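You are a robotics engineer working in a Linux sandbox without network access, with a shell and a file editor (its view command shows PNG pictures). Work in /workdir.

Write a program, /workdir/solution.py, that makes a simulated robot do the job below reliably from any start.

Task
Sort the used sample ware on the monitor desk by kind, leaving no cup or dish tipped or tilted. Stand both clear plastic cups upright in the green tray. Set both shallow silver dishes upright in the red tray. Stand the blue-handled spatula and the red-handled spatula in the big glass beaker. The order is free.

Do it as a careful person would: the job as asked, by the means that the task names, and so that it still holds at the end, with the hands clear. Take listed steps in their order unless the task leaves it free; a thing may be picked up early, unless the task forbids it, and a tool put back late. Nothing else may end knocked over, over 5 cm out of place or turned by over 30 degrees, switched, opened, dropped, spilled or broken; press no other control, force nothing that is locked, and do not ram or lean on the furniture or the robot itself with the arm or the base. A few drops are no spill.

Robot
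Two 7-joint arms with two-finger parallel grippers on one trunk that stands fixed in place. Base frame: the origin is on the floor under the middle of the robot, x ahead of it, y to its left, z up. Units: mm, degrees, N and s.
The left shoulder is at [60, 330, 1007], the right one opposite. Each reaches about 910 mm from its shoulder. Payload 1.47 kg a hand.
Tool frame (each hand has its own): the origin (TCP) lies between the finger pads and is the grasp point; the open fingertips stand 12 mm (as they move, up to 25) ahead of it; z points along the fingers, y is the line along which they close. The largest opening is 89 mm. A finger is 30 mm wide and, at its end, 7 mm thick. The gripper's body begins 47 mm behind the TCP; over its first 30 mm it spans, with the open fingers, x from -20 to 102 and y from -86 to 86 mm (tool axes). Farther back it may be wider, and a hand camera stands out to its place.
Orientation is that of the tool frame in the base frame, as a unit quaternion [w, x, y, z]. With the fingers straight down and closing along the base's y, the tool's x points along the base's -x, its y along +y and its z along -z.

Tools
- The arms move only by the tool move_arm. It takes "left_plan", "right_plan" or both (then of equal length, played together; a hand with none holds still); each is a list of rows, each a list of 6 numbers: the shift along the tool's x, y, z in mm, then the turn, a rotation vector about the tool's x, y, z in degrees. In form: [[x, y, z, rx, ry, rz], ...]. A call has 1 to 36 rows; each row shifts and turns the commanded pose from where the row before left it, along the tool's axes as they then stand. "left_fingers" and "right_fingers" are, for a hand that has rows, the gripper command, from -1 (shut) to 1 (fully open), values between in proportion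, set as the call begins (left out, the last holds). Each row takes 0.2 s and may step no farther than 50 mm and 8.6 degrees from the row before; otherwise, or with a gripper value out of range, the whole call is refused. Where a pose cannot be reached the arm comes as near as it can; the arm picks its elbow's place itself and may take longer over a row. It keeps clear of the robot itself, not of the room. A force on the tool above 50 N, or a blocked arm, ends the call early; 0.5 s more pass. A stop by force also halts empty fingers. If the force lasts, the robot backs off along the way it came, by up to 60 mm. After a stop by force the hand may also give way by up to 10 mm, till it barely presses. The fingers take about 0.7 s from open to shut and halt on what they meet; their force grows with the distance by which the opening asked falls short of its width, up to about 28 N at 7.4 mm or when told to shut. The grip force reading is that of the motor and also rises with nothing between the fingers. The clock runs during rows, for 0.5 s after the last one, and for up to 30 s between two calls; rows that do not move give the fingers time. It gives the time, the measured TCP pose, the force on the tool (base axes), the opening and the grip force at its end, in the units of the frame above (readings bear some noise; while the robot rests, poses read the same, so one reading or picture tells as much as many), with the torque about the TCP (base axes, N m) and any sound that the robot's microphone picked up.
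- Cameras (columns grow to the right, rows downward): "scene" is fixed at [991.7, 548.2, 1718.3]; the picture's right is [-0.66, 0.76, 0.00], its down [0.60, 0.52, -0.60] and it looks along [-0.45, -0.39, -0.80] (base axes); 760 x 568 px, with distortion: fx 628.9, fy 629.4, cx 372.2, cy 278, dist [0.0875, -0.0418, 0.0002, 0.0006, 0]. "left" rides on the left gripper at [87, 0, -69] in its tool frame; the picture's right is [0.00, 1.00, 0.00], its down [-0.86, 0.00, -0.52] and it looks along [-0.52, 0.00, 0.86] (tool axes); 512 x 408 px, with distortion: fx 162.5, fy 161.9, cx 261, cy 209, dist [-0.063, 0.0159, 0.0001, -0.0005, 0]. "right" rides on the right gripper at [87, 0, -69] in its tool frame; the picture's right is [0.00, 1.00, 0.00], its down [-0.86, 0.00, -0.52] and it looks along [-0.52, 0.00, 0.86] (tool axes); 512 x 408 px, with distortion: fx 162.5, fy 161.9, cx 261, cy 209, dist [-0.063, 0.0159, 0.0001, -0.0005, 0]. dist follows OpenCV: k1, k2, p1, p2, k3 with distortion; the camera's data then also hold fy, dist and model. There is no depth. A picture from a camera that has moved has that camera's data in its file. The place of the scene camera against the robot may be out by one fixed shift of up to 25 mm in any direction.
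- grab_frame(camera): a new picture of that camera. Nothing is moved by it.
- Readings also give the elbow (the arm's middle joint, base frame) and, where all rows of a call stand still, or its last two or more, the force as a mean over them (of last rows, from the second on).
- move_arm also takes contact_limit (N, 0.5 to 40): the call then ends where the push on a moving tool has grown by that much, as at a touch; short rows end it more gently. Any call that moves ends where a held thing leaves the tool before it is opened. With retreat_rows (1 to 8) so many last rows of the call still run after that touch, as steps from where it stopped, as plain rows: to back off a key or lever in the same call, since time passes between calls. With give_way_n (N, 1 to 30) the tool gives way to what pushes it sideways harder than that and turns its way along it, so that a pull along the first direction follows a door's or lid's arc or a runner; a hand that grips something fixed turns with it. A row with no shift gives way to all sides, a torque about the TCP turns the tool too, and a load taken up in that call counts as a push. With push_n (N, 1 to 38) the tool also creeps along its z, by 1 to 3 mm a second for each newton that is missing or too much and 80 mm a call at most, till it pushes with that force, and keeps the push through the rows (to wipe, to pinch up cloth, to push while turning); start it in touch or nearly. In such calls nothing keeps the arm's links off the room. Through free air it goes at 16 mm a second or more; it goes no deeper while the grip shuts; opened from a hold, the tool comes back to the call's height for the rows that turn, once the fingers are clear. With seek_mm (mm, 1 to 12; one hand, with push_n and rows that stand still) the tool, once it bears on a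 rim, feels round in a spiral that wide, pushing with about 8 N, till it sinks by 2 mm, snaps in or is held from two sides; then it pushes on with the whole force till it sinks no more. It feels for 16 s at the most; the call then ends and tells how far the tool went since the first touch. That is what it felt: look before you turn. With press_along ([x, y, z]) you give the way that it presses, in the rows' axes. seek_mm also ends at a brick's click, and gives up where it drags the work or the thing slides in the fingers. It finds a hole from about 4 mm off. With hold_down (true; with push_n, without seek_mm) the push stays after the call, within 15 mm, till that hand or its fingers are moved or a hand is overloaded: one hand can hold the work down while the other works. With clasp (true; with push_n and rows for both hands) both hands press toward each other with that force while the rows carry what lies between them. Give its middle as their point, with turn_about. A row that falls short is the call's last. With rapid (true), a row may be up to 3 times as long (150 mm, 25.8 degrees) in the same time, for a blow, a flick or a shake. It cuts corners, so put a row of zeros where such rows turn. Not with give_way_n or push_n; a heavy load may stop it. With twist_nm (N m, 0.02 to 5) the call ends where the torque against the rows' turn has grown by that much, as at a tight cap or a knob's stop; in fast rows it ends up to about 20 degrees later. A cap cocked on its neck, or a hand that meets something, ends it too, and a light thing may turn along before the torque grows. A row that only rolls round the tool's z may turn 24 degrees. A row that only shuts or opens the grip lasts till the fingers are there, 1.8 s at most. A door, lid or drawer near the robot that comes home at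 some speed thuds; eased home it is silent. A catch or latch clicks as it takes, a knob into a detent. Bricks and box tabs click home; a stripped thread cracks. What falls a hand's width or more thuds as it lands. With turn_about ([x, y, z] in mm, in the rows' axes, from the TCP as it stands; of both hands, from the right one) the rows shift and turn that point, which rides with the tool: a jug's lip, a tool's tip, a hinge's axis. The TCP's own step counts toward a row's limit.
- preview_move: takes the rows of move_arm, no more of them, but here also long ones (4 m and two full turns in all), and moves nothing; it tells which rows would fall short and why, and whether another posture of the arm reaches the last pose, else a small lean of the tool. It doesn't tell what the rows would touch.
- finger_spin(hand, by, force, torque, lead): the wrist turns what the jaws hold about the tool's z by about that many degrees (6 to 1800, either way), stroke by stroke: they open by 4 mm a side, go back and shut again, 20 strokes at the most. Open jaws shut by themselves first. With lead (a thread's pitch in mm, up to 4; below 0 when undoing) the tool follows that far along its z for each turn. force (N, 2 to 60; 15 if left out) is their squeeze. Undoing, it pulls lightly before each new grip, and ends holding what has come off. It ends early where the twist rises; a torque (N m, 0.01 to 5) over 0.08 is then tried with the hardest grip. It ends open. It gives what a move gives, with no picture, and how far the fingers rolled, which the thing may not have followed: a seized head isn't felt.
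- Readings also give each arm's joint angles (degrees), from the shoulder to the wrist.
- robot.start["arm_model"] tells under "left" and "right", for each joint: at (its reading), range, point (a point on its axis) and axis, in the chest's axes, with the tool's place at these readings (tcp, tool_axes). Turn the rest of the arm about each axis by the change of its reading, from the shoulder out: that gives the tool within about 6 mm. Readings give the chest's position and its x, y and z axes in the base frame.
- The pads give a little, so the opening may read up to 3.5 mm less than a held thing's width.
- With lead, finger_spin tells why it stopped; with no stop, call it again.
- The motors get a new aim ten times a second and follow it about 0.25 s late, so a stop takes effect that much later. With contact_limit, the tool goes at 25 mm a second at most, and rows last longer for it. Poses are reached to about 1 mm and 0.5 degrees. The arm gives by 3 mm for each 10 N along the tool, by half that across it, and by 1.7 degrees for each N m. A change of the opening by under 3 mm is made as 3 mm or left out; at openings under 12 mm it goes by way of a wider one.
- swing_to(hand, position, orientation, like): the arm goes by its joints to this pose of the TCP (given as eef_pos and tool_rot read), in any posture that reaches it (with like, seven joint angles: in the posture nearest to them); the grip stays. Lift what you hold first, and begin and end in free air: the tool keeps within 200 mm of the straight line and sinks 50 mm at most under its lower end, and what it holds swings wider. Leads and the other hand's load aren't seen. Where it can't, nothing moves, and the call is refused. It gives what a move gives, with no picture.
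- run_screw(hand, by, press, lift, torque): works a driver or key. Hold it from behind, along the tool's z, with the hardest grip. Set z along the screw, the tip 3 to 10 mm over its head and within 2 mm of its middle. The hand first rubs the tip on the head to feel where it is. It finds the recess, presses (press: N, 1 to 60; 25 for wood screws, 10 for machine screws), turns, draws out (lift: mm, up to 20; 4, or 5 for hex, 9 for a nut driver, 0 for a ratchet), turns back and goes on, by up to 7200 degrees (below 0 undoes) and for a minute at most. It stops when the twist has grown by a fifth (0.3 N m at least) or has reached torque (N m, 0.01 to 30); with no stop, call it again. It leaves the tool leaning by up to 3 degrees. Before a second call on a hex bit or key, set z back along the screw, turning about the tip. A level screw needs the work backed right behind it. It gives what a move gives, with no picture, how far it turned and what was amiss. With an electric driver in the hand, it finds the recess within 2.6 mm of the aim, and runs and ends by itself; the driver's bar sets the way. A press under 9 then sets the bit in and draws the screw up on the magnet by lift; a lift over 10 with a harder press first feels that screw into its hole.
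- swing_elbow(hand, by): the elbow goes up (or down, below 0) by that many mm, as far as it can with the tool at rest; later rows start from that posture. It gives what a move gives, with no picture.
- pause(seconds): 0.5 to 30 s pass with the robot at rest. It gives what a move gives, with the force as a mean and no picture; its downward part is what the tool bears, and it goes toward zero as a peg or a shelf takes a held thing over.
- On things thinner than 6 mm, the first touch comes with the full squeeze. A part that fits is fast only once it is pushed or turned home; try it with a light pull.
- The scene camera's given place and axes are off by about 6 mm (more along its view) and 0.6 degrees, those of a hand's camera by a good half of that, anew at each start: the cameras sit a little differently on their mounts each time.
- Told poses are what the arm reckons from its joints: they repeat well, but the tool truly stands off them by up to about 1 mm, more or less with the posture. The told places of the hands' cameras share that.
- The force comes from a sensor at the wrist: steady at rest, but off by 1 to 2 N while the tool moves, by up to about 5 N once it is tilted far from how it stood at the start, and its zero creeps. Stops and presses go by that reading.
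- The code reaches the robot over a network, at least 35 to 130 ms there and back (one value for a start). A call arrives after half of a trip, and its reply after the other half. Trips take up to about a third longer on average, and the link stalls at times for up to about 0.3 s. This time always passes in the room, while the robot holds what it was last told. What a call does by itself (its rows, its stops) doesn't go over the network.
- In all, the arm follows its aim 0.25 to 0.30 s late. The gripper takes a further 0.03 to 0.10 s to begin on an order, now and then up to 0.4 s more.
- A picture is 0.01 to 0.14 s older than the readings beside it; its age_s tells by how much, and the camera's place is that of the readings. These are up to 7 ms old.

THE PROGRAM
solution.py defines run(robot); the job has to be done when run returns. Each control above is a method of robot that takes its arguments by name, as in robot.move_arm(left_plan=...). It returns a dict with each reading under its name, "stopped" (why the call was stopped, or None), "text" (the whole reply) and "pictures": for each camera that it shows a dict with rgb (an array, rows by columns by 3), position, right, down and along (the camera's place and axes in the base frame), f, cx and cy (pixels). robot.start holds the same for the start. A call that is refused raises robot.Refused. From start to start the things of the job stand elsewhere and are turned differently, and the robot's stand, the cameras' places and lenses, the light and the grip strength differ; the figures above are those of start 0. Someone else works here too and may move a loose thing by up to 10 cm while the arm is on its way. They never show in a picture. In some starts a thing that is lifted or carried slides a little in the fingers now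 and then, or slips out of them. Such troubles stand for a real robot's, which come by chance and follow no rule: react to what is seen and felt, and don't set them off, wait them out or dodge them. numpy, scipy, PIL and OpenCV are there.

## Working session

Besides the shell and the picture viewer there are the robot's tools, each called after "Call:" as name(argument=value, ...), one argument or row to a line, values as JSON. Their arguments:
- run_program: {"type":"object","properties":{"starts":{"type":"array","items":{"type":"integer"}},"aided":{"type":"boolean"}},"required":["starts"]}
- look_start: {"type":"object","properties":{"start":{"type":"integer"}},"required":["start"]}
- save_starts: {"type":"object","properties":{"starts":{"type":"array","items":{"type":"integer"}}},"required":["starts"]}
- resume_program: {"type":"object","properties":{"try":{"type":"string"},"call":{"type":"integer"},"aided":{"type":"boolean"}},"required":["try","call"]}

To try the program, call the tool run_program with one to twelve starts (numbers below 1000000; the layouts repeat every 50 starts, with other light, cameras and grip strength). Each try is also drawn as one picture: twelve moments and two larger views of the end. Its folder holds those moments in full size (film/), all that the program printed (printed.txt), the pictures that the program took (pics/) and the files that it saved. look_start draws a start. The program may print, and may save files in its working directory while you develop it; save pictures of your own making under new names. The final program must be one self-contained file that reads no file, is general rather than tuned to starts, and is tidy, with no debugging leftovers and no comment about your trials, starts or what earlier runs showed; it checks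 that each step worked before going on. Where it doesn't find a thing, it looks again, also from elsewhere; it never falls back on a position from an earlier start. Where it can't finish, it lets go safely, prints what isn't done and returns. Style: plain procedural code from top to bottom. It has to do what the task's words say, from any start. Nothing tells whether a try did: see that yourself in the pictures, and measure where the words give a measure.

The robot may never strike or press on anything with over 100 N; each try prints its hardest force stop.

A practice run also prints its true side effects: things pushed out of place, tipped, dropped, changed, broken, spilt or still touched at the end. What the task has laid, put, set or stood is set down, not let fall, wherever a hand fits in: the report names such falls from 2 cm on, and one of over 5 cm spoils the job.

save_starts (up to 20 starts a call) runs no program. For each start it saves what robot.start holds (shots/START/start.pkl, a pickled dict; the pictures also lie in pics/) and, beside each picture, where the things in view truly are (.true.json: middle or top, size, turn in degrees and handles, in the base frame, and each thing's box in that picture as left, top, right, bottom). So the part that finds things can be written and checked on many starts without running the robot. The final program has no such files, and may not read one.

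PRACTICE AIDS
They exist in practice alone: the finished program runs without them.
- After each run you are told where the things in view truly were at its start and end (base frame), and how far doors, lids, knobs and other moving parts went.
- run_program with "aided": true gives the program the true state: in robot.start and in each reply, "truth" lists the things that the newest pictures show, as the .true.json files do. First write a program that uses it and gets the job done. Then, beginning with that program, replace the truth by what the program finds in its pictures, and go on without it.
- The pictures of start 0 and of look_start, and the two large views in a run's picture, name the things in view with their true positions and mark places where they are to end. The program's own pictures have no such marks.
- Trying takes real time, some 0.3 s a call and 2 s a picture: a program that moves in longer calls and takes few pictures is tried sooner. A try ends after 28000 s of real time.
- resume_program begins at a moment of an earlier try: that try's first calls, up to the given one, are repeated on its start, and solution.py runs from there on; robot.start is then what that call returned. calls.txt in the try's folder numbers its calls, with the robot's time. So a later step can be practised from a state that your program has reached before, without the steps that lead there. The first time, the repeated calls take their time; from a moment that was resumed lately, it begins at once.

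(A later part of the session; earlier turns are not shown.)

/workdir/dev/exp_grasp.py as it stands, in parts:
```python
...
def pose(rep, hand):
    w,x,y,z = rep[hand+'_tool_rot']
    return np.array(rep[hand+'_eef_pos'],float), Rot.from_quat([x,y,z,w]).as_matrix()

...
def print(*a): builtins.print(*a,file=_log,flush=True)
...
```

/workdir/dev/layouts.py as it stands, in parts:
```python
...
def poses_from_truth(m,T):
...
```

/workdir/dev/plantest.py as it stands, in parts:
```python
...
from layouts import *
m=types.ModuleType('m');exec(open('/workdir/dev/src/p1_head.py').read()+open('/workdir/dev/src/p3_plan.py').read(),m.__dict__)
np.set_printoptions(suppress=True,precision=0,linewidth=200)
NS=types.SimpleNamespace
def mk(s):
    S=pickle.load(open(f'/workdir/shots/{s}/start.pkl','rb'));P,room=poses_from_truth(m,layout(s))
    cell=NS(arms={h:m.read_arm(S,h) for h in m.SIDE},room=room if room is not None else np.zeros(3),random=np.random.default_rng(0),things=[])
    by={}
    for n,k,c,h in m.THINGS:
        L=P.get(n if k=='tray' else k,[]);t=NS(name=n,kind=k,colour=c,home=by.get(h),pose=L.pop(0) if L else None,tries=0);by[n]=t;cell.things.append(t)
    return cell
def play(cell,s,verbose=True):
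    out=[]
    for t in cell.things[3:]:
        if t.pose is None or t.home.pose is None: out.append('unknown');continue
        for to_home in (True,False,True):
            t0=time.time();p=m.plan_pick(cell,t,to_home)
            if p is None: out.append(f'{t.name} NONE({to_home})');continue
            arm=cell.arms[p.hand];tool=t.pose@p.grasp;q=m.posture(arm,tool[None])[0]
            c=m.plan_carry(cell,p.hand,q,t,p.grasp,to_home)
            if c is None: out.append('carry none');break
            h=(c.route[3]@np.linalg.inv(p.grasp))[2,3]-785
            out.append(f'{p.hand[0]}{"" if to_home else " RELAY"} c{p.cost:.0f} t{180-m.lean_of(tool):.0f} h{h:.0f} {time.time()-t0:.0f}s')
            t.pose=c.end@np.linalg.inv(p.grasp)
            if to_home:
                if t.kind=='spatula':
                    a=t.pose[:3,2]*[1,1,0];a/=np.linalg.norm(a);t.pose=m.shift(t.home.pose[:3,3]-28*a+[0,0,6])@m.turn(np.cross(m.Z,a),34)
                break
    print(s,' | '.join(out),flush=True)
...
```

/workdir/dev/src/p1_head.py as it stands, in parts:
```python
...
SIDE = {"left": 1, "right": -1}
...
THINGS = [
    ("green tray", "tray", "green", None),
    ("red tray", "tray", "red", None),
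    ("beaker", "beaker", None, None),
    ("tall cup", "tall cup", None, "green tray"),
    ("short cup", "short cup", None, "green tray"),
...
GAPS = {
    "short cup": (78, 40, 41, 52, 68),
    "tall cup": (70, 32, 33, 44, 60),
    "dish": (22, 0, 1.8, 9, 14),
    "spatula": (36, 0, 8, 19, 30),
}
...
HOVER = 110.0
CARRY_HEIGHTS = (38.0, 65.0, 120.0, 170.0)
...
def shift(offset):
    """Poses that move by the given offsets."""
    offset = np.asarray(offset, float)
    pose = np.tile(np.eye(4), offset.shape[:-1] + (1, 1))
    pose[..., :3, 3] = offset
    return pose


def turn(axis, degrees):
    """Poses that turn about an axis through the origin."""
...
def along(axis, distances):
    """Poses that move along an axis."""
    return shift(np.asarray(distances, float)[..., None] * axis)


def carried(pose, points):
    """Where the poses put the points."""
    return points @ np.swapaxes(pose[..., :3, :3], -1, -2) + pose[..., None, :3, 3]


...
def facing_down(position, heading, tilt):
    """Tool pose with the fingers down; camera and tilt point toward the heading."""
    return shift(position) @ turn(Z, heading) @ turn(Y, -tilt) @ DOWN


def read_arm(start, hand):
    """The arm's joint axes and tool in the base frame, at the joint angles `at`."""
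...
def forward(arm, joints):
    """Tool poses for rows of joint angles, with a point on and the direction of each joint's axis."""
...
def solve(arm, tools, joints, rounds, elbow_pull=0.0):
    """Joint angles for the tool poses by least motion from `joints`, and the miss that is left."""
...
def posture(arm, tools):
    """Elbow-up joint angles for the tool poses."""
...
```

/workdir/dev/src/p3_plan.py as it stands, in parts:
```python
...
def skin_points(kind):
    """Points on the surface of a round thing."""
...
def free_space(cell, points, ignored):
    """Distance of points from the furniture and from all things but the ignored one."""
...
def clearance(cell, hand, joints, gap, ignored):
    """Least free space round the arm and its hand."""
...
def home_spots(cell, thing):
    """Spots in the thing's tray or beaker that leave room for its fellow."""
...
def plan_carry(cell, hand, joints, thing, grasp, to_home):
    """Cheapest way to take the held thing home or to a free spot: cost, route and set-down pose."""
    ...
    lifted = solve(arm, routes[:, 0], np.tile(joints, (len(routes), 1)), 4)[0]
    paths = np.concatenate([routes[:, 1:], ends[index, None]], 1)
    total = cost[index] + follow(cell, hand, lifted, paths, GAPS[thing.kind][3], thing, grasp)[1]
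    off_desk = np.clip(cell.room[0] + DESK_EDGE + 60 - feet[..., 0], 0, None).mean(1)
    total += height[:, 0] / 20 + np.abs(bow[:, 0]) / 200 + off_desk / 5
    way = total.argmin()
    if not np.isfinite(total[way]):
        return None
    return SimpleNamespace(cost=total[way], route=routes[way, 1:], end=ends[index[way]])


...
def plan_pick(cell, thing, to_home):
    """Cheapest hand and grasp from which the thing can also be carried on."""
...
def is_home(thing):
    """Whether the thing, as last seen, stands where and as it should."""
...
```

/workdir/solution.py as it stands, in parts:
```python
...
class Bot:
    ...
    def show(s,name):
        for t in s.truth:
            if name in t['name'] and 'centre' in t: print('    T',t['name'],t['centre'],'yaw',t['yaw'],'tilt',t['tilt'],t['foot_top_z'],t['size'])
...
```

```bash
cd /workdir; export OMP_NUM_THREADS=1 OPENBLAS_NUM_THREADS=1; python - <<'E'
p='dev/plantest.py';s=open(p).read()
s=s.replace("            t.pose=c.end@np.linalg.inv(p.grasp)\n","""            if DETAIL and p.cost>DETAIL:
                G=m.GAPS[t.kind];qq=q[None];o=[]
                def info(qq,T,gap,held):
                    cl=m.clearance(cell,p.hand,qq,gap,t)[0];hc=m.free_space(cell,m.carried(T@np.linalg.inv(p.grasp),m.skin_points(t.kind)),t).min()
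                    return cl,hc,min(np.minimum(qq-arm.limits[0],arm.limits[1]-qq).min(),qq[0,3]-30,150-qq[0,5])
                g=info(qq,tool,G[0],0);R=[]
                for T in c.route: qq=m.solve(arm,T[None],qq,6)[0];R.append(info(qq,T,G[3],1))
                D=[]
                for z in np.linspace(c.route[-1][2,3]-c.end[2,3],0,8): T=m.along(m.Z,z)@c.end;qq=m.solve(arm,T[None],qq,6)[0];D.append(info(qq,T,G[4],1))
                print('   ',s,t.name,p.hand,'cost %.0f'%p.cost,'grasp',np.array(g),'route',np.min(R,0),'down',np.min(D,0),'q',qq[0],'end',c.end[:3,3],'z',c.end[:3,2]*100)
            t.pose=c.end@np.linalg.inv(p.grasp)
""").replace("NS=types.SimpleNamespace","NS=types.SimpleNamespace\nimport os;DETAIL=float(os.environ.get('DETAIL',0))")
open(p,'w').write(s)
E
export DETAIL=13; (python dev/plantest.py 2 12 10 > /tmp/a.txt 2>&1 &) ; python dev/plantest.py 25 26 27; sleep 10; cat /tmp/a.txt; python - <<'E'
import sys; sys.path.insert(0,'/workdir/dev')
from plantest import *
for s in (12,25):
    c=mk(s);print(c.room,c.things[1].pose[:3,3],c.things[1].pose[:3,0]*100)
E
```

```text
    25 first dish right cost 17 grasp [ 38. 122.  74.] route [19. 16. 59.] down [14.  7. 60.] q [  -1.   35.   -3.   91.   -5.   72. -107.] end [ 582. -392.  818.] z [-33.  -9. -94.]
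    25 blue spatula left cost 20 grasp [30. 91. 32.] route [39. 21. 30.] down [14.  4. 48.] q [ -33.   40.   18.   92.   76.   60. -127.] end [733. 358. 913.] z [ 52. -80. -31.]
25 l c6 t10 h38 7s | l c8 t10 h38 6s | r c17 t20 h38 3s | second dish NONE(True) | r RELAY c4 t20 h38 4s | second dish NONE(True) | l c9 t30 h38 10s | blue spatula NONE(True) | r RELAY c5 t0 h38 4s | l c20 t0 h38 8s
    26 second dish right cost 15 grasp [38. 81. 65.] route [19. 16. 64.] down [16.  8. 69.] q [ 26.  25. -14. 112. -18.  50.  26.] end [ 577. -269.  818.] z [ -0. -34. -94.]
    26 red spatula left cost 14 grasp [50. 48. 45.] route [22. 14. 43.] down [21. 11. 59.] q [ 52.  46. -51. 100. -46. -11. -99.] end [770. 147. 920.] z [ 84.   4. -54.]
    26 blue spatula left cost 32 grasp [ 41. 121.  71.] route [20. 20. 33.] down [ 3.  3. 57.] q [-5. 42. 10. 88. 90. 51. 54.] end [769. 152. 913.] z [ 46. -83. -31.]
26 l c7 t10 h65 8s | l c6 t10 h38 7s | r c11 t20 h38 6s | r c15 t20 h38 5s | l c14 t15 h38 8s | l c32 t0 h38 6s
    27 second dish right cost 16 grasp [38. 81. 55.] route [19. 16. 48.] down [15.  7. 48.] q [ 14.  44. -15.  80.  -7.  68.  35.] end [ 658. -360.  818.] z [-17. -30. -94.]
    27 blue spatula left cost 25 grasp [ 19. 118.  36.] route [19. 21. 35.] down [12.  3. 30.] q [  48.   29.  -43.  117. -100.   37.  145.] end [684. 363. 913.] z [ 71.  64. -31.]
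27 l c4 t10 h38 10s | l c7 t10 h38 7s | r c11 t20 h38 6s | r c16 t20 h38 4s | l c11 t20 h38 10s | l c25 t0 h38 5s
    2 second dish right cost 17 grasp [38. 66. 58.] route [19. 16. 51.] down [15.  7. 72.] q [ -13.   27.   10.  105.  -12.   68. -102.] end [ 535. -390.  818.] z [-33.  -9. -94.]
    2 blue spatula left cost 33 grasp [48. 93. 41.] route [19. 20. 40.] down [ 8.  0. 40.] q [ 58.  60. -40.  71. -54.  43. -69.] end [770.  39. 913.] z [ 82.  49. -31.]
2 l c4 t10 h38 8s | l c5 t10 h38 5s | r c11 t20 h38 5s | r c17 t20 h38 3s | l c13 t20 h38 10s | blue spatula NONE(True) | r RELAY c5 t20 h38 4s | l c33 t0 h38 5s
    12 first dish right cost 17 grasp [38. 63. 70.] route [19. 16. 38.] down [15.  7. 41.] q [ 26.  13. -28. 140.   6.  10.  99.] end [ 556. -367.  818.] z [ 33.  -9. -94.]
    12 red spatula right cost 21 grasp [34. 52. 71.] route [41. 17. 26.] down [17.  4. 26.] q [ 26.  60.  23.  62. -20.  10.  -3.] end [701. 227. 922.] z [ 51.  60. -62.]
    12 blue spatula left cost 15 grasp [47. 73. 70.] route [58. 22. 22.] down [23.  4. 57.] q [ 24.  31. -32.  94.  67.  62.  75.] end [700. 221. 926.] z [ 26. -62. -74.]
12 l c4 t10 h38 7s | l c7 t10 h38 5s | r c17 t20 h38 4s | second dish NONE(True) | r RELAY c4 t20 h38 6s | second dish NONE(True) | r c21 t20 h38 10s | l c15 t30 h38 11s
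    10 second dish right cost 16 grasp [34. 56. 70.] route [19. 16. 64.] down [15.  7. 65.] q [-22.  22.   8. 116.  25.  45. -18.] end [ 575. -404.  818.] z [  9.  33. -94.]
    10 red spatula left cost 15 grasp [48. 52. 74.] route [74. 22. 39.] down [17. 11. 75.] q [ 29.  30.  -2. 106. -92.  62. -47.] end [693. 208. 913.] z [ 72.  62. -31.]
    10 blue spatula left cost 25 grasp [ 48. 101.  30.] route [61. 21. 28.] down [13.  2. 39.] q [ -9.  42.   1. 111. -62. -56.  25.] end [685. 202. 913.] z [ 71. -64. -31.]
10 l c6 t25 h38 7s | l c9 t10 h120 7s | r c10 t20 h38 5s | r c16 t20 h38 4s | l c15 t0 h38 8s | l c25 t0 h38 4s
[0. 0. 0.] [ 585. -425.  785.] [  3. 100.   0.]
[0. 0. 0.] [ 548. -451.  785.] [  3. 100.   0.]
```

```bash
cd /workdir/dev/src; python - <<'E'
p='p3_plan.py';s=open(p).read()
s=s.replace("return SimpleNamespace(cost=total[way], route=routes[way, 1:], end=ends[index[way]])","return SimpleNamespace(cost=total[way], route=routes[way, 1:], end=ends[index[way]],\n                           spot=spots[rank[index[way]]])")
open(p,'w').write(s)
E
cat > p4_act.py <<'E'
# ---------------------------------------------------------------- moving

def tool_pose(cell, hand):
    """The hand's measured pose."""
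    pose = shift(cell.reading[hand + "_eef_pos"])
    pose[:3, :3] = Rotation.from_quat(np.roll(cell.reading[hand + "_tool_rot"], -1)).as_matrix()
    return pose


def joints_of(cell, hand):
    """The arm's measured joint angles."""
    return np.array(cell.reading[hand + "_joint angles"], float)


def apart(pose, other):
    """How far two poses differ, with a degree counted as a millimetre."""
    return norm((pose - other)[:3] * [40, 40, 40, 1])


def move(cell, hand, poses, step=22.0, **options):
    """Go in straight lines through the poses. True if the hand arrived without being stopped."""
    rows, here = [], tool_pose(cell, hand)
    for pose in poses:
        change = inv(here) @ pose
        spin = Rotation.from_matrix(change[:3, :3]).as_rotvec(degrees=True)
        count = int(max(norm(change[:3, 3]) / step, norm(spin) / 7)) + 1
        for back in turn(spin, -np.arange(count) / count):
            rows.append((np.r_[back[:3, :3] @ change[:3, 3], spin] / count).tolist())
        here = pose
    for first in range(0, len(rows), 36):
        cell.reading = cell.robot.move_arm(**{hand + "_plan": rows[first:first + 36]}, **options)
        if cell.reading["stopped"]:
            return False
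    return apart(tool_pose(cell, hand), here) < 5


def grip(cell, hand, gap):
    """Ask for a finger gap and wait for the fingers."""
    cell.reading = cell.robot.move_arm(**{hand + "_plan": [[0.0] * 6] * 3, hand + "_fingers": gap / 44.5 - 1})


def holds(cell, hand, thing):
    """Whether the fingers stand as they do on this thing."""
    return GAPS[thing.kind][2] < cell.reading[hand + "_finger_gap"] < GAPS[thing.kind][3]


def back_off(cell, hand, distance=HOVER):
    """Draw the hand back along its fingers."""
    move(cell, hand, [tool_pose(cell, hand) @ along(Z, -distance)])


def travel(cell, hand, goal):
    """Swing the empty hand to a posture, by the first way that leaves enough room."""
    arm, start = cell.arms[hand], joints_of(cell, hand)
    gap = cell.reading[hand + "_finger_gap"]
    if np.abs(goal - start).max() < 3:
        return True
    ways = [[goal]]
    for lift in (10, 20, 35):
        raised = lift * (np.arange(7) == 1)
        ways += [[start - raised, goal - raised, goal], [start - raised, arm.rest, goal - raised, goal]]
    rooms = []
    for way in ways:
        path = np.concatenate([np.linspace(a, b, 16) for a, b in zip([start] + way, way)])
        room = clearance(cell, hand, path, gap, None)
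        rooms.append(min(room.min() - min(room[0], room[-1], 50) + 3, 0))
    if max(rooms) < -35:
        return False
    way = ways[int(np.argmax(rooms))]
    for a, b in zip([start] + way, way):
        for joints in np.linspace(a, b, 2 + int(np.abs(b - a)[:6].max() / 45))[1:]:
            tool = forward(arm, joints[None])[0][0]
            try:
                cell.reading = cell.robot.swing_to(
                    hand=hand, position=tool[:3, 3].tolist(), like=joints.tolist(),
                    orientation=np.roll(Rotation.from_matrix(tool[:3, :3]).as_quat(), 1).tolist())
            except cell.robot.Refused:
                return False
            if cell.reading["stopped"]:
                return False
    return True


def bring(cell, hand, goal):
    """Swing one hand to a posture, with the other arm out of the way."""
    other = "right" if hand == "left" else "left"
    return travel(cell, other, cell.arms[other].rest) and travel(cell, hand, goal)


# ---------------------------------------------------------------- taking and putting

def take(cell, thing, plan):
    """Come in on the thing, correcting the aim by sight, and close the fingers on it."""
    hand, planned = plan.hand, thing.pose
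    opening, squeeze = GAPS[thing.kind][:2]
    if not bring(cell, hand, plan.hover):
        return False
    grip(cell, hand, opening)
    for back in (HOVER, 45):
        arrived = move(cell, hand, [thing.pose @ plan.grasp @ along(Z, -back)])
        look(cell, hand, thing)
        if not arrived or thing.pose is None or apart(thing.pose, planned) > 15:
            back_off(cell, hand, HOVER - back)
            return False
    tool = thing.pose @ plan.grasp
    move(cell, hand, [tool @ along(Z, -42)])
    move(cell, hand, [tool], step=5, contact_limit=4)
    if apart(tool_pose(cell, hand), tool) < 4:
        grip(cell, hand, squeeze)
        if holds(cell, hand, thing):
            thing.grasp = inv(thing.pose) @ tool_pose(cell, hand)
            return True
        grip(cell, hand, opening)
    back_off(cell, hand)
    return False


def carry(cell, hand, thing, to_home):
    """Take the held thing over its place, looking on the way. Gives its set-down pose, or None."""
    plan = plan_carry(cell, hand, joints_of(cell, hand), thing, thing.grasp, to_home)
    if plan is None:
        return None
    end = plan.end @ inv(thing.grasp)
    others = [(other, other.pose) for other in cell.things if other is not thing and other.pose is not None]
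    grasp = thing.grasp
    far = norm((plan.route - plan.route[-1])[:, :3, 3], axis=1) > 110
    for leg in (plan.route[far], plan.route[~far]):
        if len(leg) == 0:
            continue
        if not move(cell, hand, leg) or not holds(cell, hand, thing):
            return None
        look(cell, hand, thing.home if to_home else None, thing)
        if apart(grasp, thing.grasp) > 12 or any(
                other.pose is None or apart(other.pose, pose) > 12 for other, pose in others):
            return None
    if to_home:
        spots = home_spots(cell, thing)
        offsets = spots - plan.spot
        if len(spots) == 0 or norm(offsets, axis=1).min() > 15:
            return None
        end = shift(offsets[norm(offsets, axis=1).argmin()]) @ end
    return end


def set_down(cell, hand, thing, end):
    """Lower the held thing till it touches. True if it touched where the floor should be."""
    tool = end @ thing.grasp
    above = along(Z, tool_pose(cell, hand)[2, 3] - tool[2, 3]) @ tool
    if not move(cell, hand, [above]):
        return False
    for _ in range(2):
        move(cell, hand, [along(Z, -6) @ tool], step=4, contact_limit=2.5)
        if tool_pose(cell, hand)[2, 3] - tool[2, 3] < 7:
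            return True
    move(cell, hand, [above])
    return False


def put(cell, hand, thing, to_home):
    """Lift the thing, carry it to its place and let go of it there."""
    move(cell, hand, [along(Z, CARRY_HEIGHTS[0]) @ tool_pose(cell, hand)])
    for attempt in range(7):
        if not holds(cell, hand, thing):
            break
        look(cell, hand, None, thing)
        end = carry(cell, hand, thing, to_home and attempt < 4 and thing.home.pose is not None)
        if end is not None and set_down(cell, hand, thing, end):
            break
    else:
        move(cell, hand, [along(Z, -200) @ tool_pose(cell, hand)], step=4, contact_limit=3)
    thing.pose = tool_pose(cell, hand) @ inv(thing.grasp)
    thing.grasp = None
    grip(cell, hand, GAPS[thing.kind][4])
    back_off(cell, hand)
    look(cell, hand, thing)


def transfer(cell, thing):
    """One attempt to bring a thing home, or to where the other arm can. False if there is no way."""
    plan = plan_pick(cell, thing, True) or plan_pick(cell, thing, False)
    if plan is None:
        return False
    if take(cell, thing, plan):
        put(cell, plan.hand, thing, plan.to_home)
    return True


def run(robot):
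    cell = SimpleNamespace(robot=robot, reading=robot.start, room=np.zeros(3), things=[],
                           arms={hand: read_arm(robot.start, hand) for hand in SIDE},
                           mounts={hand: np.eye(4) for hand in SIDE}, random=np.random.default_rng(1))
    for arm in cell.arms.values():
        arm.rest = posture(arm, facing_down([340, 520 * arm.side, 1150], 0, 0)[None])[0]
    for name, kind, colour, home in THINGS:
        home = next((thing for thing in cell.things if thing.name == home), None)
        cell.things.append(SimpleNamespace(name=name, kind=kind, colour=colour, home=home,
                                           pose=None, grasp=None, views=[], tries=0))
    ware = [thing for thing in cell.things if thing.home is not None]

    survey(cell)
    for _ in range(6):
        for thing in ware:
            for _ in range(3):
                if thing.pose is None or thing.home.pose is None:
                    survey(cell)
                if thing.pose is None or thing.home.pose is None or is_home(thing):
                    break
                found_way = transfer(cell, thing)
                thing.tries += 1
                if not found_way:
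                    break
        survey(cell)
        if all(is_home(thing) for thing in ware):
            break

    for hand, arm in cell.arms.items():
        travel(cell, hand, arm.rest)
    undone = [thing.name for thing in ware if not is_home(thing)]
    print("Not done: " + ", ".join(undone) if undone else "All the ware is sorted.")
E
cat > truthlook.py <<'E'
def sync_truth(cell, held=None):
    P,room=poses_from_truth(_M,cell.robot.last_truth)
    if room is not None: cell.room=room
    for kind in set(t.name if t.kind=='tray' else t.kind for t in cell.things):
        L=list(P.get(kind,[]));T=[t for t in cell.things if (t.name if t.kind=='tray' else t.kind)==kind]
        pairs=sorted([(norm(t.pose[:3,3]-p[:3,3]) if t.pose is not None else 300,i,j) for i,t in enumerate(T) for j,p in enumerate(L)])
        ui=set();uj=set()
        for d,i,j in pairs:
            if i in ui or j in uj or d>301: continue
            ui.add(i);uj.add(j)
            if T[i] is not held: T[i].pose=L[j]
def look(cell, hand, target, held=None):
    cell.robot.grab_frame(camera=hand)
    if held is not None: held.pose=tool_pose(cell,hand)@inv(held.grasp)
    sync_truth(cell,held)
def survey(cell):
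    for hand,s in SIDE.items():
        for x,y,z,az,tilt in ((470,440,1020,0,25),(480,40,1020,-20,25)):
            bring(cell,hand,posture(cell.arms[hand],facing_down([x,s*y,z],s*az,tilt)[None])[0]);look(cell,hand,None)
    for t in cell.things:
        if t.kind=='dish' and abs(t.pose[0,3]-685)<27 and t.tries==0 and not cell.room.any(): cell.room=np.r_[t.pose[:2,3]-[710,-130],0]
E
cat > hooks.py <<'E'

# ======== development hooks ========
import builtins as _b, pickle as _pk, time as _time, types as _ty, traceback as _tb, sys as _sys
_log=open('log.txt','w');_depth=[0]
np.set_printoptions(suppress=True,precision=1,linewidth=220)
def LOG(*a): _b.print(' '*_depth[0]+' '.join(str(x) for x in a),file=_log,flush=True)
_SH={'sample cup':'cup','tall sample cup':'tall','mixing beaker':'beaker','weighing dish':'dish','lab spatula':'spat','passed tray':'green','rejected tray':'red'}
class _Rob:
    def __init__(s,r): s.r=r;s.start=r.start;s.Refused=r.Refused;s.last_truth=r.start.get('truth',[]);s.pics=[];s.n=0;s.known=[];s.rep=r.start;s.tr()
    def tr(s):
        out=[]
        for t in s.last_truth:
            if t['name'] in _SH and 'centre' in t and 'size' in t:
                k=(_SH[t['name']],*t['centre'],t['yaw'],t['tilt'])
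                if not any(k[0]==o[0] and max(abs(a-b) for a,b in zip(k[1:4],o[1:4]))<1.5 and abs(k[5]-o[5])<1.5 for o in s.known): out.append('%s(%d,%d,%d y%d t%d)'%k);s.known.append(k)
        return ' '.join(out)
    def __getattr__(s,name):
        def call(**kw):
            s.n+=1
            try: rep=getattr(s.r,name)(**kw)
            except s.Refused as e: LOG('#%d'%s.n,name,'REFUSED',str(e)[:150]);raise
            if 'truth' in rep: s.last_truth=rep['truth']
            if name=='grab_frame':
                c=kw['camera'];s.pics.append(dict(cam=c,n=s.n,pic=rep['pictures'][c],truth=rep.get('truth'),rep={k:v for k,v in s.rep.items() if k not in('truth','pictures','text','arm_model')},tag=_TAG[0]));LOG('#%d'%s.n,'pic',len(s.pics)-1,c,s.tr())
            else:
                s.rep=rep;h=kw.get('hand') or ('left' if 'left_plan' in kw else 'right')
                snd=[l[:90] for l in rep['text'].split('\n') if 'sound' in l or 'heard' in l or 'short' in l]
                LOG('#%d'%s.n,'t%.0f'%rep['time_s'],name[:4],h[0],np.round(rep[h+'_eef_pos']).astype(int).tolist(),np.round(rep[h+'_joint angles']).astype(int).tolist() if name=='swing_to' or len(kw.get(h+'_plan',[]))>10 else '','gap',rep[h+'_finger_gap'],('STOP '+rep['stopped'][:110]+' F%s'%rep[h+'_contact_force']) if rep['stopped'] else '',*snd,s.tr())
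            return rep
        return call
_TAG=['']
def _wrap(name,show):
    f=globals()[name]
    def g(*a,**k):
        nm=' '.join(x.name if hasattr(x,'name') else str(x) for x in a if hasattr(x,'name') or isinstance(x,(str,bool)));t0=_time.process_time()
        if name!='look' and not name.startswith('plan'): LOG('>',name,nm)
        if name=='look': _TAG[0]=nm
        _depth[0]+=1
        try: r=f(*a,**k)
        finally: _depth[0]-=1
        o=show(r,*a)
        if o is not None: LOG('<',name,nm,o,'(%.0fs)'%(_time.process_time()-t0))
        return r
    globals()[name]=g
_wrap('plan_pick',lambda r,c,t,h:'None' if r is None else f'{r.hand} cost {r.cost:.1f} z {(t.pose@r.grasp)[:3,2]*100} x {(t.pose@r.grasp)[:3,0]*100} hover {r.hover.round()}')
_wrap('take',lambda r,*a:r);_wrap('put',lambda r,c,h,t,*a:f'home={is_home(t)}');_wrap('carry',lambda r,*a:'None' if r is None else r[:3,3]);_wrap('set_down',lambda r,*a:r)
_wrap('survey',lambda r,c,*a:' '.join(f'{t.name}:{None if t.pose is None else t.pose[:3,3]}' for t in c.things)+f' room {c.room}')
_wrap('look',lambda r,*a:_look_note(*a) if '_look_note' in globals() else None)
_M=_ty.SimpleNamespace(**globals())
_run=run
def run(robot):
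    r=_Rob(robot)
    try: _run(r)
    except Exception: LOG(_tb.format_exc());raise
    finally:
        LOG('cpu %.0f'%_time.process_time());_pk.dump(dict(pics=r.pics,start={k:v for k,v in r.start.items() if k!='pictures'}),open('pics.pkl','wb'))
E
cat > ../build.sh <<'E'
#!/bin/bash
# build.sh truth|dev|final
cd /workdir/dev/src
PT=$(sed -n '/^def poses_from_truth/,$p' ../layouts.py)
case $1 in
 truth) (cat p1_head.py p3_plan.py truthlook.py p4_act.py; echo "$PT"; cat hooks.py) > /workdir/solution.py;;
 dev) (cat p1_head.py p2_vision.py p3_plan.py p4_act.py; echo "$PT"; cat looknote.py hooks.py) > /workdir/solution.py;;
 final) cat p1_head.py p2_vision.py p3_plan.py p4_act.py > /workdir/solution.py;;
esac
python -m py_compile /workdir/solution.py && wc -l /workdir/solution.py; rm -rf /workdir/__pycache__
E
chmod +x ../build.sh; ../build.sh truth
```

```text
710 /workdir/solution.py
```

Call:
run_program(
  starts=[0],
  aided=true,
)

```text
start 0: the program ran to its end; ended at 340 s after 199 calls; force stops 0; side effects: none; picture: runs/009_start0/film.png
truly, at the start (base frame, mm): tall sample cup middle [673.0, 30.0, 828.0], turned 77.0 degrees; passed tray top [626.0, 530.0, 788.0], turned 72.0 degrees; sample cup middle [638.0, 222.0, 821.0], turned -39.0 degrees; weighing dish middle [520.0, 150.0, 793.0], turned -90.0 degrees; rejected tray top [547.0, -336.0, 788.0], turned -74.0 degrees; weighing dish middle [710.0, -130.0, 793.0], turned -90.0 degrees; lab spatula middle [539.0, -32.0, 791.0], turned -97.0 degrees; mixing beaker middle [517.0, 305.0, 831.0], turned -37.0 degrees; lab spatula middle [604.0, -15.0, 791.0], turned 103.0 degrees
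truly, at the end (base frame, mm): tall sample cup middle [622.0, 490.0, 831.0], turned 77.0 degrees; passed tray top [626.0, 530.0, 788.0], turned 72.0 degrees; sample cup middle [657.0, 569.0, 824.0], turned -7.0 degrees; weighing dish middle [518.0, -297.0, 795.0], turned -60.0 degrees; rejected tray top [547.0, -336.0, 788.0], turned -74.0 degrees; weighing dish middle [574.0, -376.0, 795.0], turned -75.0 degrees; lab spatula middle [516.0, 326.0, 862.0], turned -91.0 degrees; mixing beaker middle [517.0, 305.0, 831.0], turned -37.0 degrees; lab spatula middle [519.0, 285.0, 862.0], turned 80.0 degrees; die plug knob middle [713.0, -644.0, 1052.0], slid to 0.0 (shut 0.0, open 35.0); melt flow tester start button middle [569.0, -692.0, 847.0], slid to -0.0 (shut 0.0, open 4.0); melt flow tester heat button middle [569.0, -726.0, 847.0], slid to -0.0 (shut 0.0, open 4.0)
truly, parts that move: die plug knob slides from 0 (shut) to 35 (open) mm: 0 at the start, 0 to 0 on the way, 0 at the end; melt flow tester start button slides from 0 (shut) to 4 (open) mm: -0 at the start, -0 to -0 on the way, -0 at the end; melt flow tester heat button slides from 0 (shut) to 4 (open) mm: -0 at the start, -0 to -0 on the way, -0 at the end; melt flow tester purge button slides from 0 (shut) to 4 (open) mm: -0 at the start, -0 to -0 on the way, -0 at the end; melt flow tester cut button slides from 0 (shut) to 4 (open) mm: -0 at the start, -0 to -0 on the way, -0 at the end; melt flow tester power switch turns from 0 (shut) to 24 (open) degrees: -0 at the start, -0 to -0 on the way, -0 at the end; computer power button slides from 0 (shut) to 4 (open) mm: -0 at the start, -0 to -0 on the way, -0 at the end; near chair seat turns from 0 (shut) to 360 (open) degrees: -0 at the start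, -0 to -0 on the way, -0 at the end
All the ware is sorted.
```

```bash
cd /workdir; cut -c1-230 runs/009_start0/log.txt | head -150
```

```text
> survey 
 #1 t2 swin r [430, -321, 1148] [5, -19, -3, 106, -1, 93, -88] gap 88.8  red(547,-336,796 y-74 t0)
 #2 t4 swin r [340, -521, 1150] [-32, -24, -1, 110, 0, 94, -34] gap 88.8  
 #3 t6 swin l [438, 315, 1057] [18, -31, -15, 133, -2, 64, -88] gap 88.8  green(626,530,796 y72 t0)
 #4 t8 swin l [470, 440, 1020] [-16, -27, -2, 143, 10, 41, -24] gap 88.8  
  #5 pic 0 left 
 #6 t10 swin l [520, 255, 1022] [10, -19, -1, 135, 0, 40, 0] gap 88.8  
 #7 t12 swin l [480, 41, 1020] [35, -10, 2, 128, -11, 39, 24] gap 88.8  
  #8 pic 1 left 
 #9 t14 swin l [500, 341, 1083] [0, -17, 1, 119, -6, 66, -6] gap 88.8  
 #10 t16 swin l [340, 520, 1150] [-32, -24, -1, 110, 0, 94, -34] gap 88.8  
 #11 t18 swin r [424, -485, 1081] [-24, -26, -2, 126, 5, 68, -28] gap 88.8  
 #12 t19 swin r [470, -440, 1020] [-16, -27, -1, 143, 10, 41, -23] gap 88.8  
  #13 pic 2 right 
 #14 t21 swin r [519, -252, 1022] [9, -19, 0, 135, -1, 40, 0] gap 88.8  
 #15 t22 swin r [479, -39, 1020] [35, -10, 2, 128, -11, 39, 24] gap 88.8  
  #16 pic 3 right 
< survey  green tray:[626. 530. 785.] red tray:[ 547. -336.  785.] beaker:[517.  305.  784.6] tall cup:[673.   30.  785.1] short cup:[638.  222.  784.6] first dish:[520.  150.  785.1] second dish:[ 710.  -130.   785.1] red spatula
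< plan_pick tall cup True left cost 4.3 z [ 15.   -8.7 -98.5] x [ 85.3 -49.2  17.4] hover [26. 31. -0. 77.  1. 62. -5.] (8s)
> take tall cup
 #17 t32 swin r [500, -339, 1084] [0, -18, 1, 119, -5, 66, -6] gap 88.8  
 #18 t33 swin r [340, -520, 1150] [-32, -24, -1, 110, -1, 94, -34] gap 88.8  
 #19 t35 swin l [574, 366, 1092] [-6, 3, 2, 94, 0, 78, -19] gap 88.8  
 #20 t38 swin l [657, 41, 967] [25, 31, 0, 78, 1, 62, -5] gap 88.8  
 #21 t40 move l [657, 39, 967]  gap 69.9  
 #22 t41 move l [656, 40, 966]  gap 69.9  
  #23 pic 4 left 
 #24 t42 move l [666, 34, 902]  gap 69.9  
  #25 pic 5 left 
 #26 t43 move l [667, 33, 900]  gap 69.9  
 #27 t45 move l [673, 30, 858]  gap 69.9  
 #28 t47 move l [673, 30, 858]  gap 35.9  
< take tall cup True (0s)
> put left tall cup True
 #29 t48 move l [673, 30, 897]  gap 35.9  tall(673,29,866 y77 t0)
  #30 pic 6 left 
 > carry left tall cup True
  #31 t54 move l [682, 364, 896] [-4, 27, -1, 95, 8, 50, -40] gap 35.9  tall(683,362,866 y77 t0)
   #32 pic 7 left 
  #33 t56 move l [623, 491, 897]  gap 35.9  tall(624,490,866 y77 t0)
   #34 pic 8 left 
 < carry left tall cup True [622.6 490.2 788. ] (1s)
 > set_down left tall cup
  #35 t57 move l [624, 490, 897]  gap 35.9  
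  #36 t60 move l [622, 491, 861] [-16, 24, -3, 106, 13, 45, -57] gap 35.9 STOP stopped in row 11 (left hand): the force on the tool changed by as much as was asked; the commanded pose now l F[0.0, -0.4, 0.2] tall(622,490,831 y77 t
 < set_down left tall cup True (0s)
 #37 t61 move l [622, 491, 861]  gap 60.3  
 #38 t63 move l [605, 501, 969]  gap 60.3  
  #39 pic 9 left 
< put left tall cup True home=True (1s)
< plan_pick short cup True left cost 7.0 z [ 17.4   0.  -98.5] x [98.5  0.  17.4] hover [ 11.  13.   0. 106.  -3.  51.  13.] (4s)
> take short cup
 #40 t70 swin l [619, 222, 953] [9, 12, 2, 106, -3, 51, 14] gap 60.3  
 #41 t71 move l [619, 222, 953]  gap 77.3  
 #42 t72 move l [619, 222, 953]  gap 77.3  
  #43 pic 10 left 
 #44 t73 move l [631, 222, 889]  gap 77.7  
  #45 pic 11 left 
 #46 t74 move l [630, 222, 885]  gap 77.3  
 #47 t77 move l [638, 223, 845]  gap 77.3  
 #48 t78 move l [638, 222, 845]  gap 44.0  
< take short cup True (0s)
> put left short cup True
 #49 t79 move l [638, 222, 883]  gap 44.0  cup(638,221,859 y-38 t1)
  #50 pic 12 left 
 > carry left short cup True
  #51 t85 move l [699, 442, 883] [-5, 32, -5, 89, 1, 49, 9] gap 44.0  cup(699,442,859 y-19 t1)
   #52 pic 13 left 
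  #53 t87 move l [656, 570, 884]  gap 44.0  cup(656,569,860 y-8 t1)
   #54 pic 14 left 
 < carry left short cup True [656.7 569.5 788. ] (1s)
 > set_down left short cup
  #55 t88 move l [656, 570, 884]  gap 44.0  
  #56 t91 move l [657, 570, 848] [-14, 34, -9, 93, 5, 44, 6] gap 44.0 STOP stopped in row 11 (left hand): the force on the tool changed by as much as was asked; the commanded pose now l F[0.0, -0.2, 0.1] cup(657,569,824 y-8 t1)
 < set_down left short cup True (0s)
 #57 t92 move l [657, 570, 848]  gap 68.1  
 #58 t94 move l [640, 561, 956]  gap 68.1  
  #59 pic 15 left 
< put left short cup True home=True (1s)
< plan_pick first dish True right cost 9.6 z [  0.   34.2 -94. ] x [100.  -0.   0.] hover [ 37.  21.  -1. 103.  23.  47.  22.] (6s)
> take first dish
 #60 t102 swin l [499, 562, 1077] [-18, -1, -11, 101, 1, 75, -13] gap 68.1  
 #61 t104 swin l [341, 520, 1150] [-32, -24, -1, 110, -1, 94, -34] gap 68.1  
 #62 t106 swin r [551, -281, 1054] [0, -2, 1, 106, 11, 71, -6] gap 88.8  
 #63 t108 swin r [520, 63, 918] [35, 20, 1, 103, 22, 47, 22] gap 88.8  
 #64 t110 move r [520, 64, 918]  gap 22.6  
 #65 t111 move r [519, 64, 917]  gap 22.6  
  #66 pic 16 right 
 #67 t112 move r [521, 86, 857]  gap 22.6  
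  #68 pic 17 right 
 #69 t113 move r [520, 87, 854]  gap 22.6  
 #70 t116 move r [519, 102, 816]  gap 22.6  
 #71 t117 move r [519, 102, 815]  gap 7.8  dish(520,150,794 y-90 t2)
< take first dish True (0s)
> put right first dish True
 #72 t118 move r [520, 102, 853]  gap 7.8  dish(520,149,832 y-90 t2)
  #73 pic 18 right 
 > carry right first dish True
  #74 t124 move r [537, -214, 853] [8, 16, -2, 116, 24, 56, -31] gap 7.8  dish(520,-169,831 y-68 t1)
   #75 pic 19 right 
  #76 t126 move r [543, -338, 852]  gap 7.8  dish(520,-297,831 y-60 t1)
   #77 pic 20 right 
 < carry right first dish True [ 518.9 -296.3  788. ] (1s)
 > set_down right first dish
  #78 t127 move r [543, -338, 852]  gap 7.8  
  #79 t130 move r [541, -338, 818] [0, 23, -8, 112, 22, 60, -51] gap 7.8 STOP stopped in row 11 (right hand): the force on the tool changed by as much as was asked; the commanded pose now  F[0.5, -0.6, 0.3] dish(518,-297,796 y-60 
 < set_down right first dish True (0s)
 #80 t131 move r [541, -338, 818]  gap 13.7  
 #81 t133 move r [561, -370, 922]  gap 13.7  
  #82 pic 21 right 
< put right first dish True home=True (1s)
< plan_pick second dish True right cost 17.7 z [ 34.2  -0.  -94. ] x [  0. 100.   0.] hover [ 21.  16.   0. 112. -13.  34. -60.] (4s)
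> take second dish
 #83 t139 swin r [624, -130, 918] [20, 16, 1, 112, -14, 34, -59] gap 13.7  
 #84 t140 move r [624, -130, 918]  gap 21.5  
 #85 t141 move r [625, -130, 918]  gap 21.5  
  #86 pic 22 right 
 #87 t142 move r [646, -130, 857]  gap 21.5  
  #88 pic 23 right 
 #89 t143 move r [647, -130, 854]  gap 21.5  
 #90 t146 move r [662, -130, 816]  gap 21.5  
 #91 t147 move r [662, -130, 816]  gap 4.4  
< take second dish True (0s)
> put right second dish True
 #92 t148 move r [662, -129, 853]  gap 4.4  dish(709,-129,831 y-90 t1)
  #93 pic 24 right 
 > carry right second dish True
  #94 t153 move r [618, -319, 854] [-12, 15, 12, 126, 0, 20, -100] gap 4.4  dish(665,-311,831 y-80 t1)
   #95 pic 25 right 
  #96 t155 move r [527, -388, 853]  gap 4.4  dish(573,-376,831 y-75 t1)
   #97 pic 26 right 
 < carry right second dish True [ 573.8 -375.1  788. ] (1s)
 > set_down right second dish
  #98 t156 move r [527, -388, 853]  gap 4.4  
  #99 t159 move r [528, -388, 819] [-25, 8, 18, 143, 25, 13, -136] gap 4.4 STOP stopped in row 11 (right hand): the force on the tool changed by as much as was asked; the commanded pose now  F[0.7, -0.2, 0.1] dish(574,-376,796 y-7
 < set_down right second dish True (0s)
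 #100 t160 move r [528, -388, 819]  gap 14.1  
 #101 t162 move r [491, -398, 922]  gap 14.1  
  #102 pic 27 right 
< put right second dish True home=True (1s)
< plan_pick red spatula True left cost 12.0 z [ -6.1 -49.6 -86.6] x [-10.6 -86.   50. ] hover [  20.   16.   -4.  110.   38.   55. -103.] (11s)
> take red spatula
 #103 t175 swin r [456, -457, 1034] [-29, -19, 6, 128, 11, 63, -84] gap 14.1  
 #104 t177 swin r [340, -520, 1150] [-33, -25, -1, 111, 0, 94, -34] gap 14.1  
 #105 t178 swin l [524, 328, 1045] [-14, -4, 5, 110, 19, 75, -69] gap 68.1  
 #106 t180 swin l [554, 81, 911] [21, 16, -4, 110, 38, 55, -103] gap 68.1  
 #107 t182 move l [554, 81, 911]  gap 35.9  
 #108 t183 move l [552, 82, 912]  gap 35.9  
  #109 pic 28 left 
 #110 t184 move l [549, 49, 855]  gap 35.9  spat(539,-24,791 y-97 t0)
```

```bash
cd /workdir; cut -c1-200 runs/009_start0/log.txt | sed -n '151,300p' | grep -v ' pic \| swin '
```

```text
 #112 t186 move l [554, 82, 912]  gap 35.9  spat(543,53,791 y-96 t0)
< take red spatula False (0s)
< plan_pick red spatula True left cost 15.1 z [ -8.6 -70.2 -70.7] x [ -8.6 -70.2  70.7] hover [  10.   19.   -5.  112.   54.   64. -124.] (9s)
> take red spatula
 #114 t197 move l [558, 134, 893]  gap 35.9  
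 #115 t198 move l [557, 134, 893]  gap 35.9  
 #117 t199 move l [557, 134, 893]  gap 35.9  
< take red spatula False (0s)
< plan_pick red spatula True left cost 10.9 z [ -5.2 -49.7 -86.6] x [ -9.1 -86.1  50. ] hover [  11.   13.   -4.  114.   37.   59. -110.] (8s)
> take red spatula
 #119 t209 move l [555, 166, 911]  gap 35.9  
 #120 t210 move l [555, 167, 911]  gap 35.9  
 #122 t211 move l [552, 135, 855]  gap 35.9  
 #124 t212 move l [551, 133, 853]  gap 35.9  
 #125 t215 move l [550, 112, 816]  gap 35.9  
 #126 t216 move l [550, 112, 816]  gap 14.1  
< take red spatula True (0s)
> put left red spatula True
 #127 t217 move l [549, 113, 853]  gap 14.1  spat(542,53,829 y-96 t0)
 > carry left red spatula True
  #129 t221 move l [534, 243, 944] [25, 5, -10, 115, -12, 62, -75] gap 14.1  spat(531,214,886 y-95 t41)
  #131 t224 move l [518, 309, 1034]  gap 14.1  spat(518,314,971 y-96 t72)
 < carry left red spatula True [515.6 291.2 790.6] (1s)
 > set_down left red spatula
  #133 t225 move l [518, 309, 1034]  gap 14.1  
  #134 t231 move l [518, 310, 926] [27, 8, -7, 120, -43, 71, -54] gap 14.1 STOP stopped in row 29 (left hand): the force on the tool changed by as much as was asked; the commanded pose now l F[0.2, -0
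 < set_down left red spatula True (0s)
 #135 t233 move l [518, 310, 926]  gap 30.0  spat(519,316,855 y-95 t56)
 #136 t234 move l [510, 236, 1007]  gap 30.0  
< put left red spatula True home=True (1s)
< plan_pick blue spatula True None (6s)
< plan_pick blue spatula False right cost 3.4 z [-11.2  48.7 -86.6] x [-19.5  84.4  50. ] hover [  11.   30.   -2.   89.   34.   67. -109.] (8s)
> take blue spatula
 #142 t257 move r [630, -127, 911]  gap 35.9  
 #143 t258 move r [629, -126, 911]  gap 35.9  
 #145 t259 move r [623, -95, 855]  gap 35.9  
 #147 t260 move r [623, -93, 853]  gap 35.9  
 #148 t262 move r [617, -74, 816]  gap 35.9  
 #149 t264 move r [617, -74, 816]  gap 14.1  
< take blue spatula True (0s)
> put right blue spatula False
 #150 t265 move r [616, -74, 853]  gap 14.1  spat(604,-15,829 y103 t0)
 > carry right blue spatula False
  #152 t267 move r [598, -49, 848]  gap 14.1  spat(586,9,824 y103 t0)
  #154 t270 move r [534, 42, 849] [25, 28, 6, 104, 38, 45, -99] gap 14.1  spat(521,101,824 y103 t0)
 < carry right blue spatula False [504.3 173.1 791. ] (1s)
 > set_down right blue spatula
  #156 t271 move r [534, 41, 849]  gap 14.1  
  #157 t274 move r [534, 41, 816]  gap 14.1 STOP stopped in row 10 (right hand): the force on the tool changed by as much as was asked; the commanded pose now  F[1.0, -0.2, 0.7] spat(521,100,791 y103 
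 < set_down right blue spatula True (0s)
 #158 t275 move r [534, 41, 816]  gap 30.0  
 #159 t277 move r [546, -12, 910]  gap 30.0  
< put right blue spatula False home=False (1s)
< plan_pick blue spatula True left cost 16.9 z [ -7.7  33.3 -94. ] x [ 21.1 -91.6 -34.2] hover [ 38.  38.   1.  71. -13.  88. -36.] (6s)
> take blue spatula
 #165 t290 move l [542, 9, 919]  gap 35.9  
 #166 t291 move l [542, 9, 919]  gap 35.9  
 #168 t293 move l [536, 31, 858]  gap 35.9  
 #170 t294 move l [537, 32, 855]  gap 35.9  
 #171 t296 move l [534, 46, 815]  gap 35.9  
 #172 t298 move l [534, 46, 816]  gap 14.1  
< take blue spatula True (0s)
> put left blue spatula True
 #173 t299 move l [534, 46, 854]  gap 14.1  spat(520,99,830 y103 t0)
 > carry left blue spatula True
  #175 t304 move l [523, 170, 1005] [13, -2, -2, 116, 24, 62, -85] gap 14.1  spat(521,195,950 y95 t41)
  #177 t306 move l [525, 294, 1032]  gap 14.1  spat(525,287,972 y88 t72)
 < carry left blue spatula True [525.5 310.9 790.6] (1s)
 > set_down left blue spatula
  #179 t307 move l [526, 293, 1032]  gap 14.1  
  #180 t313 move l [525, 294, 923] [-3, 15, -16, 116, 52, 82, -134] gap 14.1 STOP stopped in row 29 (left hand): the force on the tool changed by as much as was asked; the commanded pose now l F[0.2, 
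 < set_down left blue spatula True (0s)
 #181 t315 move l [525, 294, 923]  gap 30.0  spat(519,285,862 y80 t70)
 #182 t316 move l [528, 382, 990]  gap 30.0  
< put left blue spatula True home=True (1s)
> survey 
< survey  green tray:[626. 530. 785.] red tray:[ 547. -336.  785.] beaker:[517.  305.  784.6] tall cup:[622.  490.  788.1] short cup:[657.  569.  787.6] first dish:[ 518.  -297.   787.1] second dish:[
cpu 80
```

View /workdir/runs/009_start0/film.png

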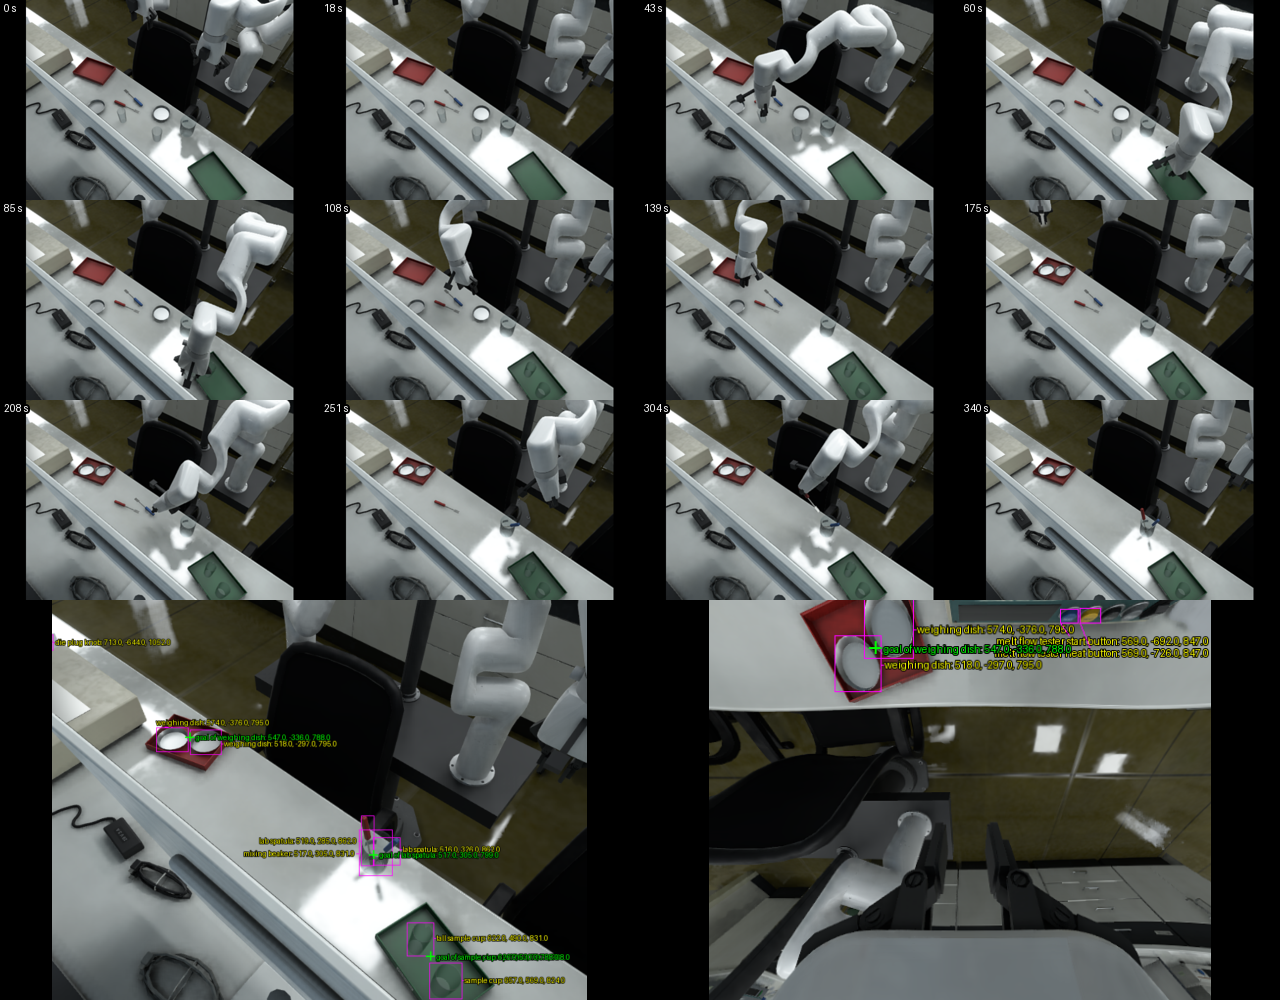

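```bash
cd /workdir/dev/src; sed -i 's/((470,440,1020,0,25),(480,40,1020,-20,25))/((470,440,1020,0,25),(600,330,1000,80,0),(560,170,1000,-70,10),(480,40,1020,-20,25))/' truthlook.py; sed -i 's/"dish": (22, 0, 1.8, 9, 14)/"dish": (22, 0, 1.8, 11, 15)/' p1_head.py; sed -i "s/rep\['stopped'\]\[:110\]/rep['stopped'][15:][:70]/" hooks.py; ../build.sh truth
```

```text
710 /workdir/solution.py
```

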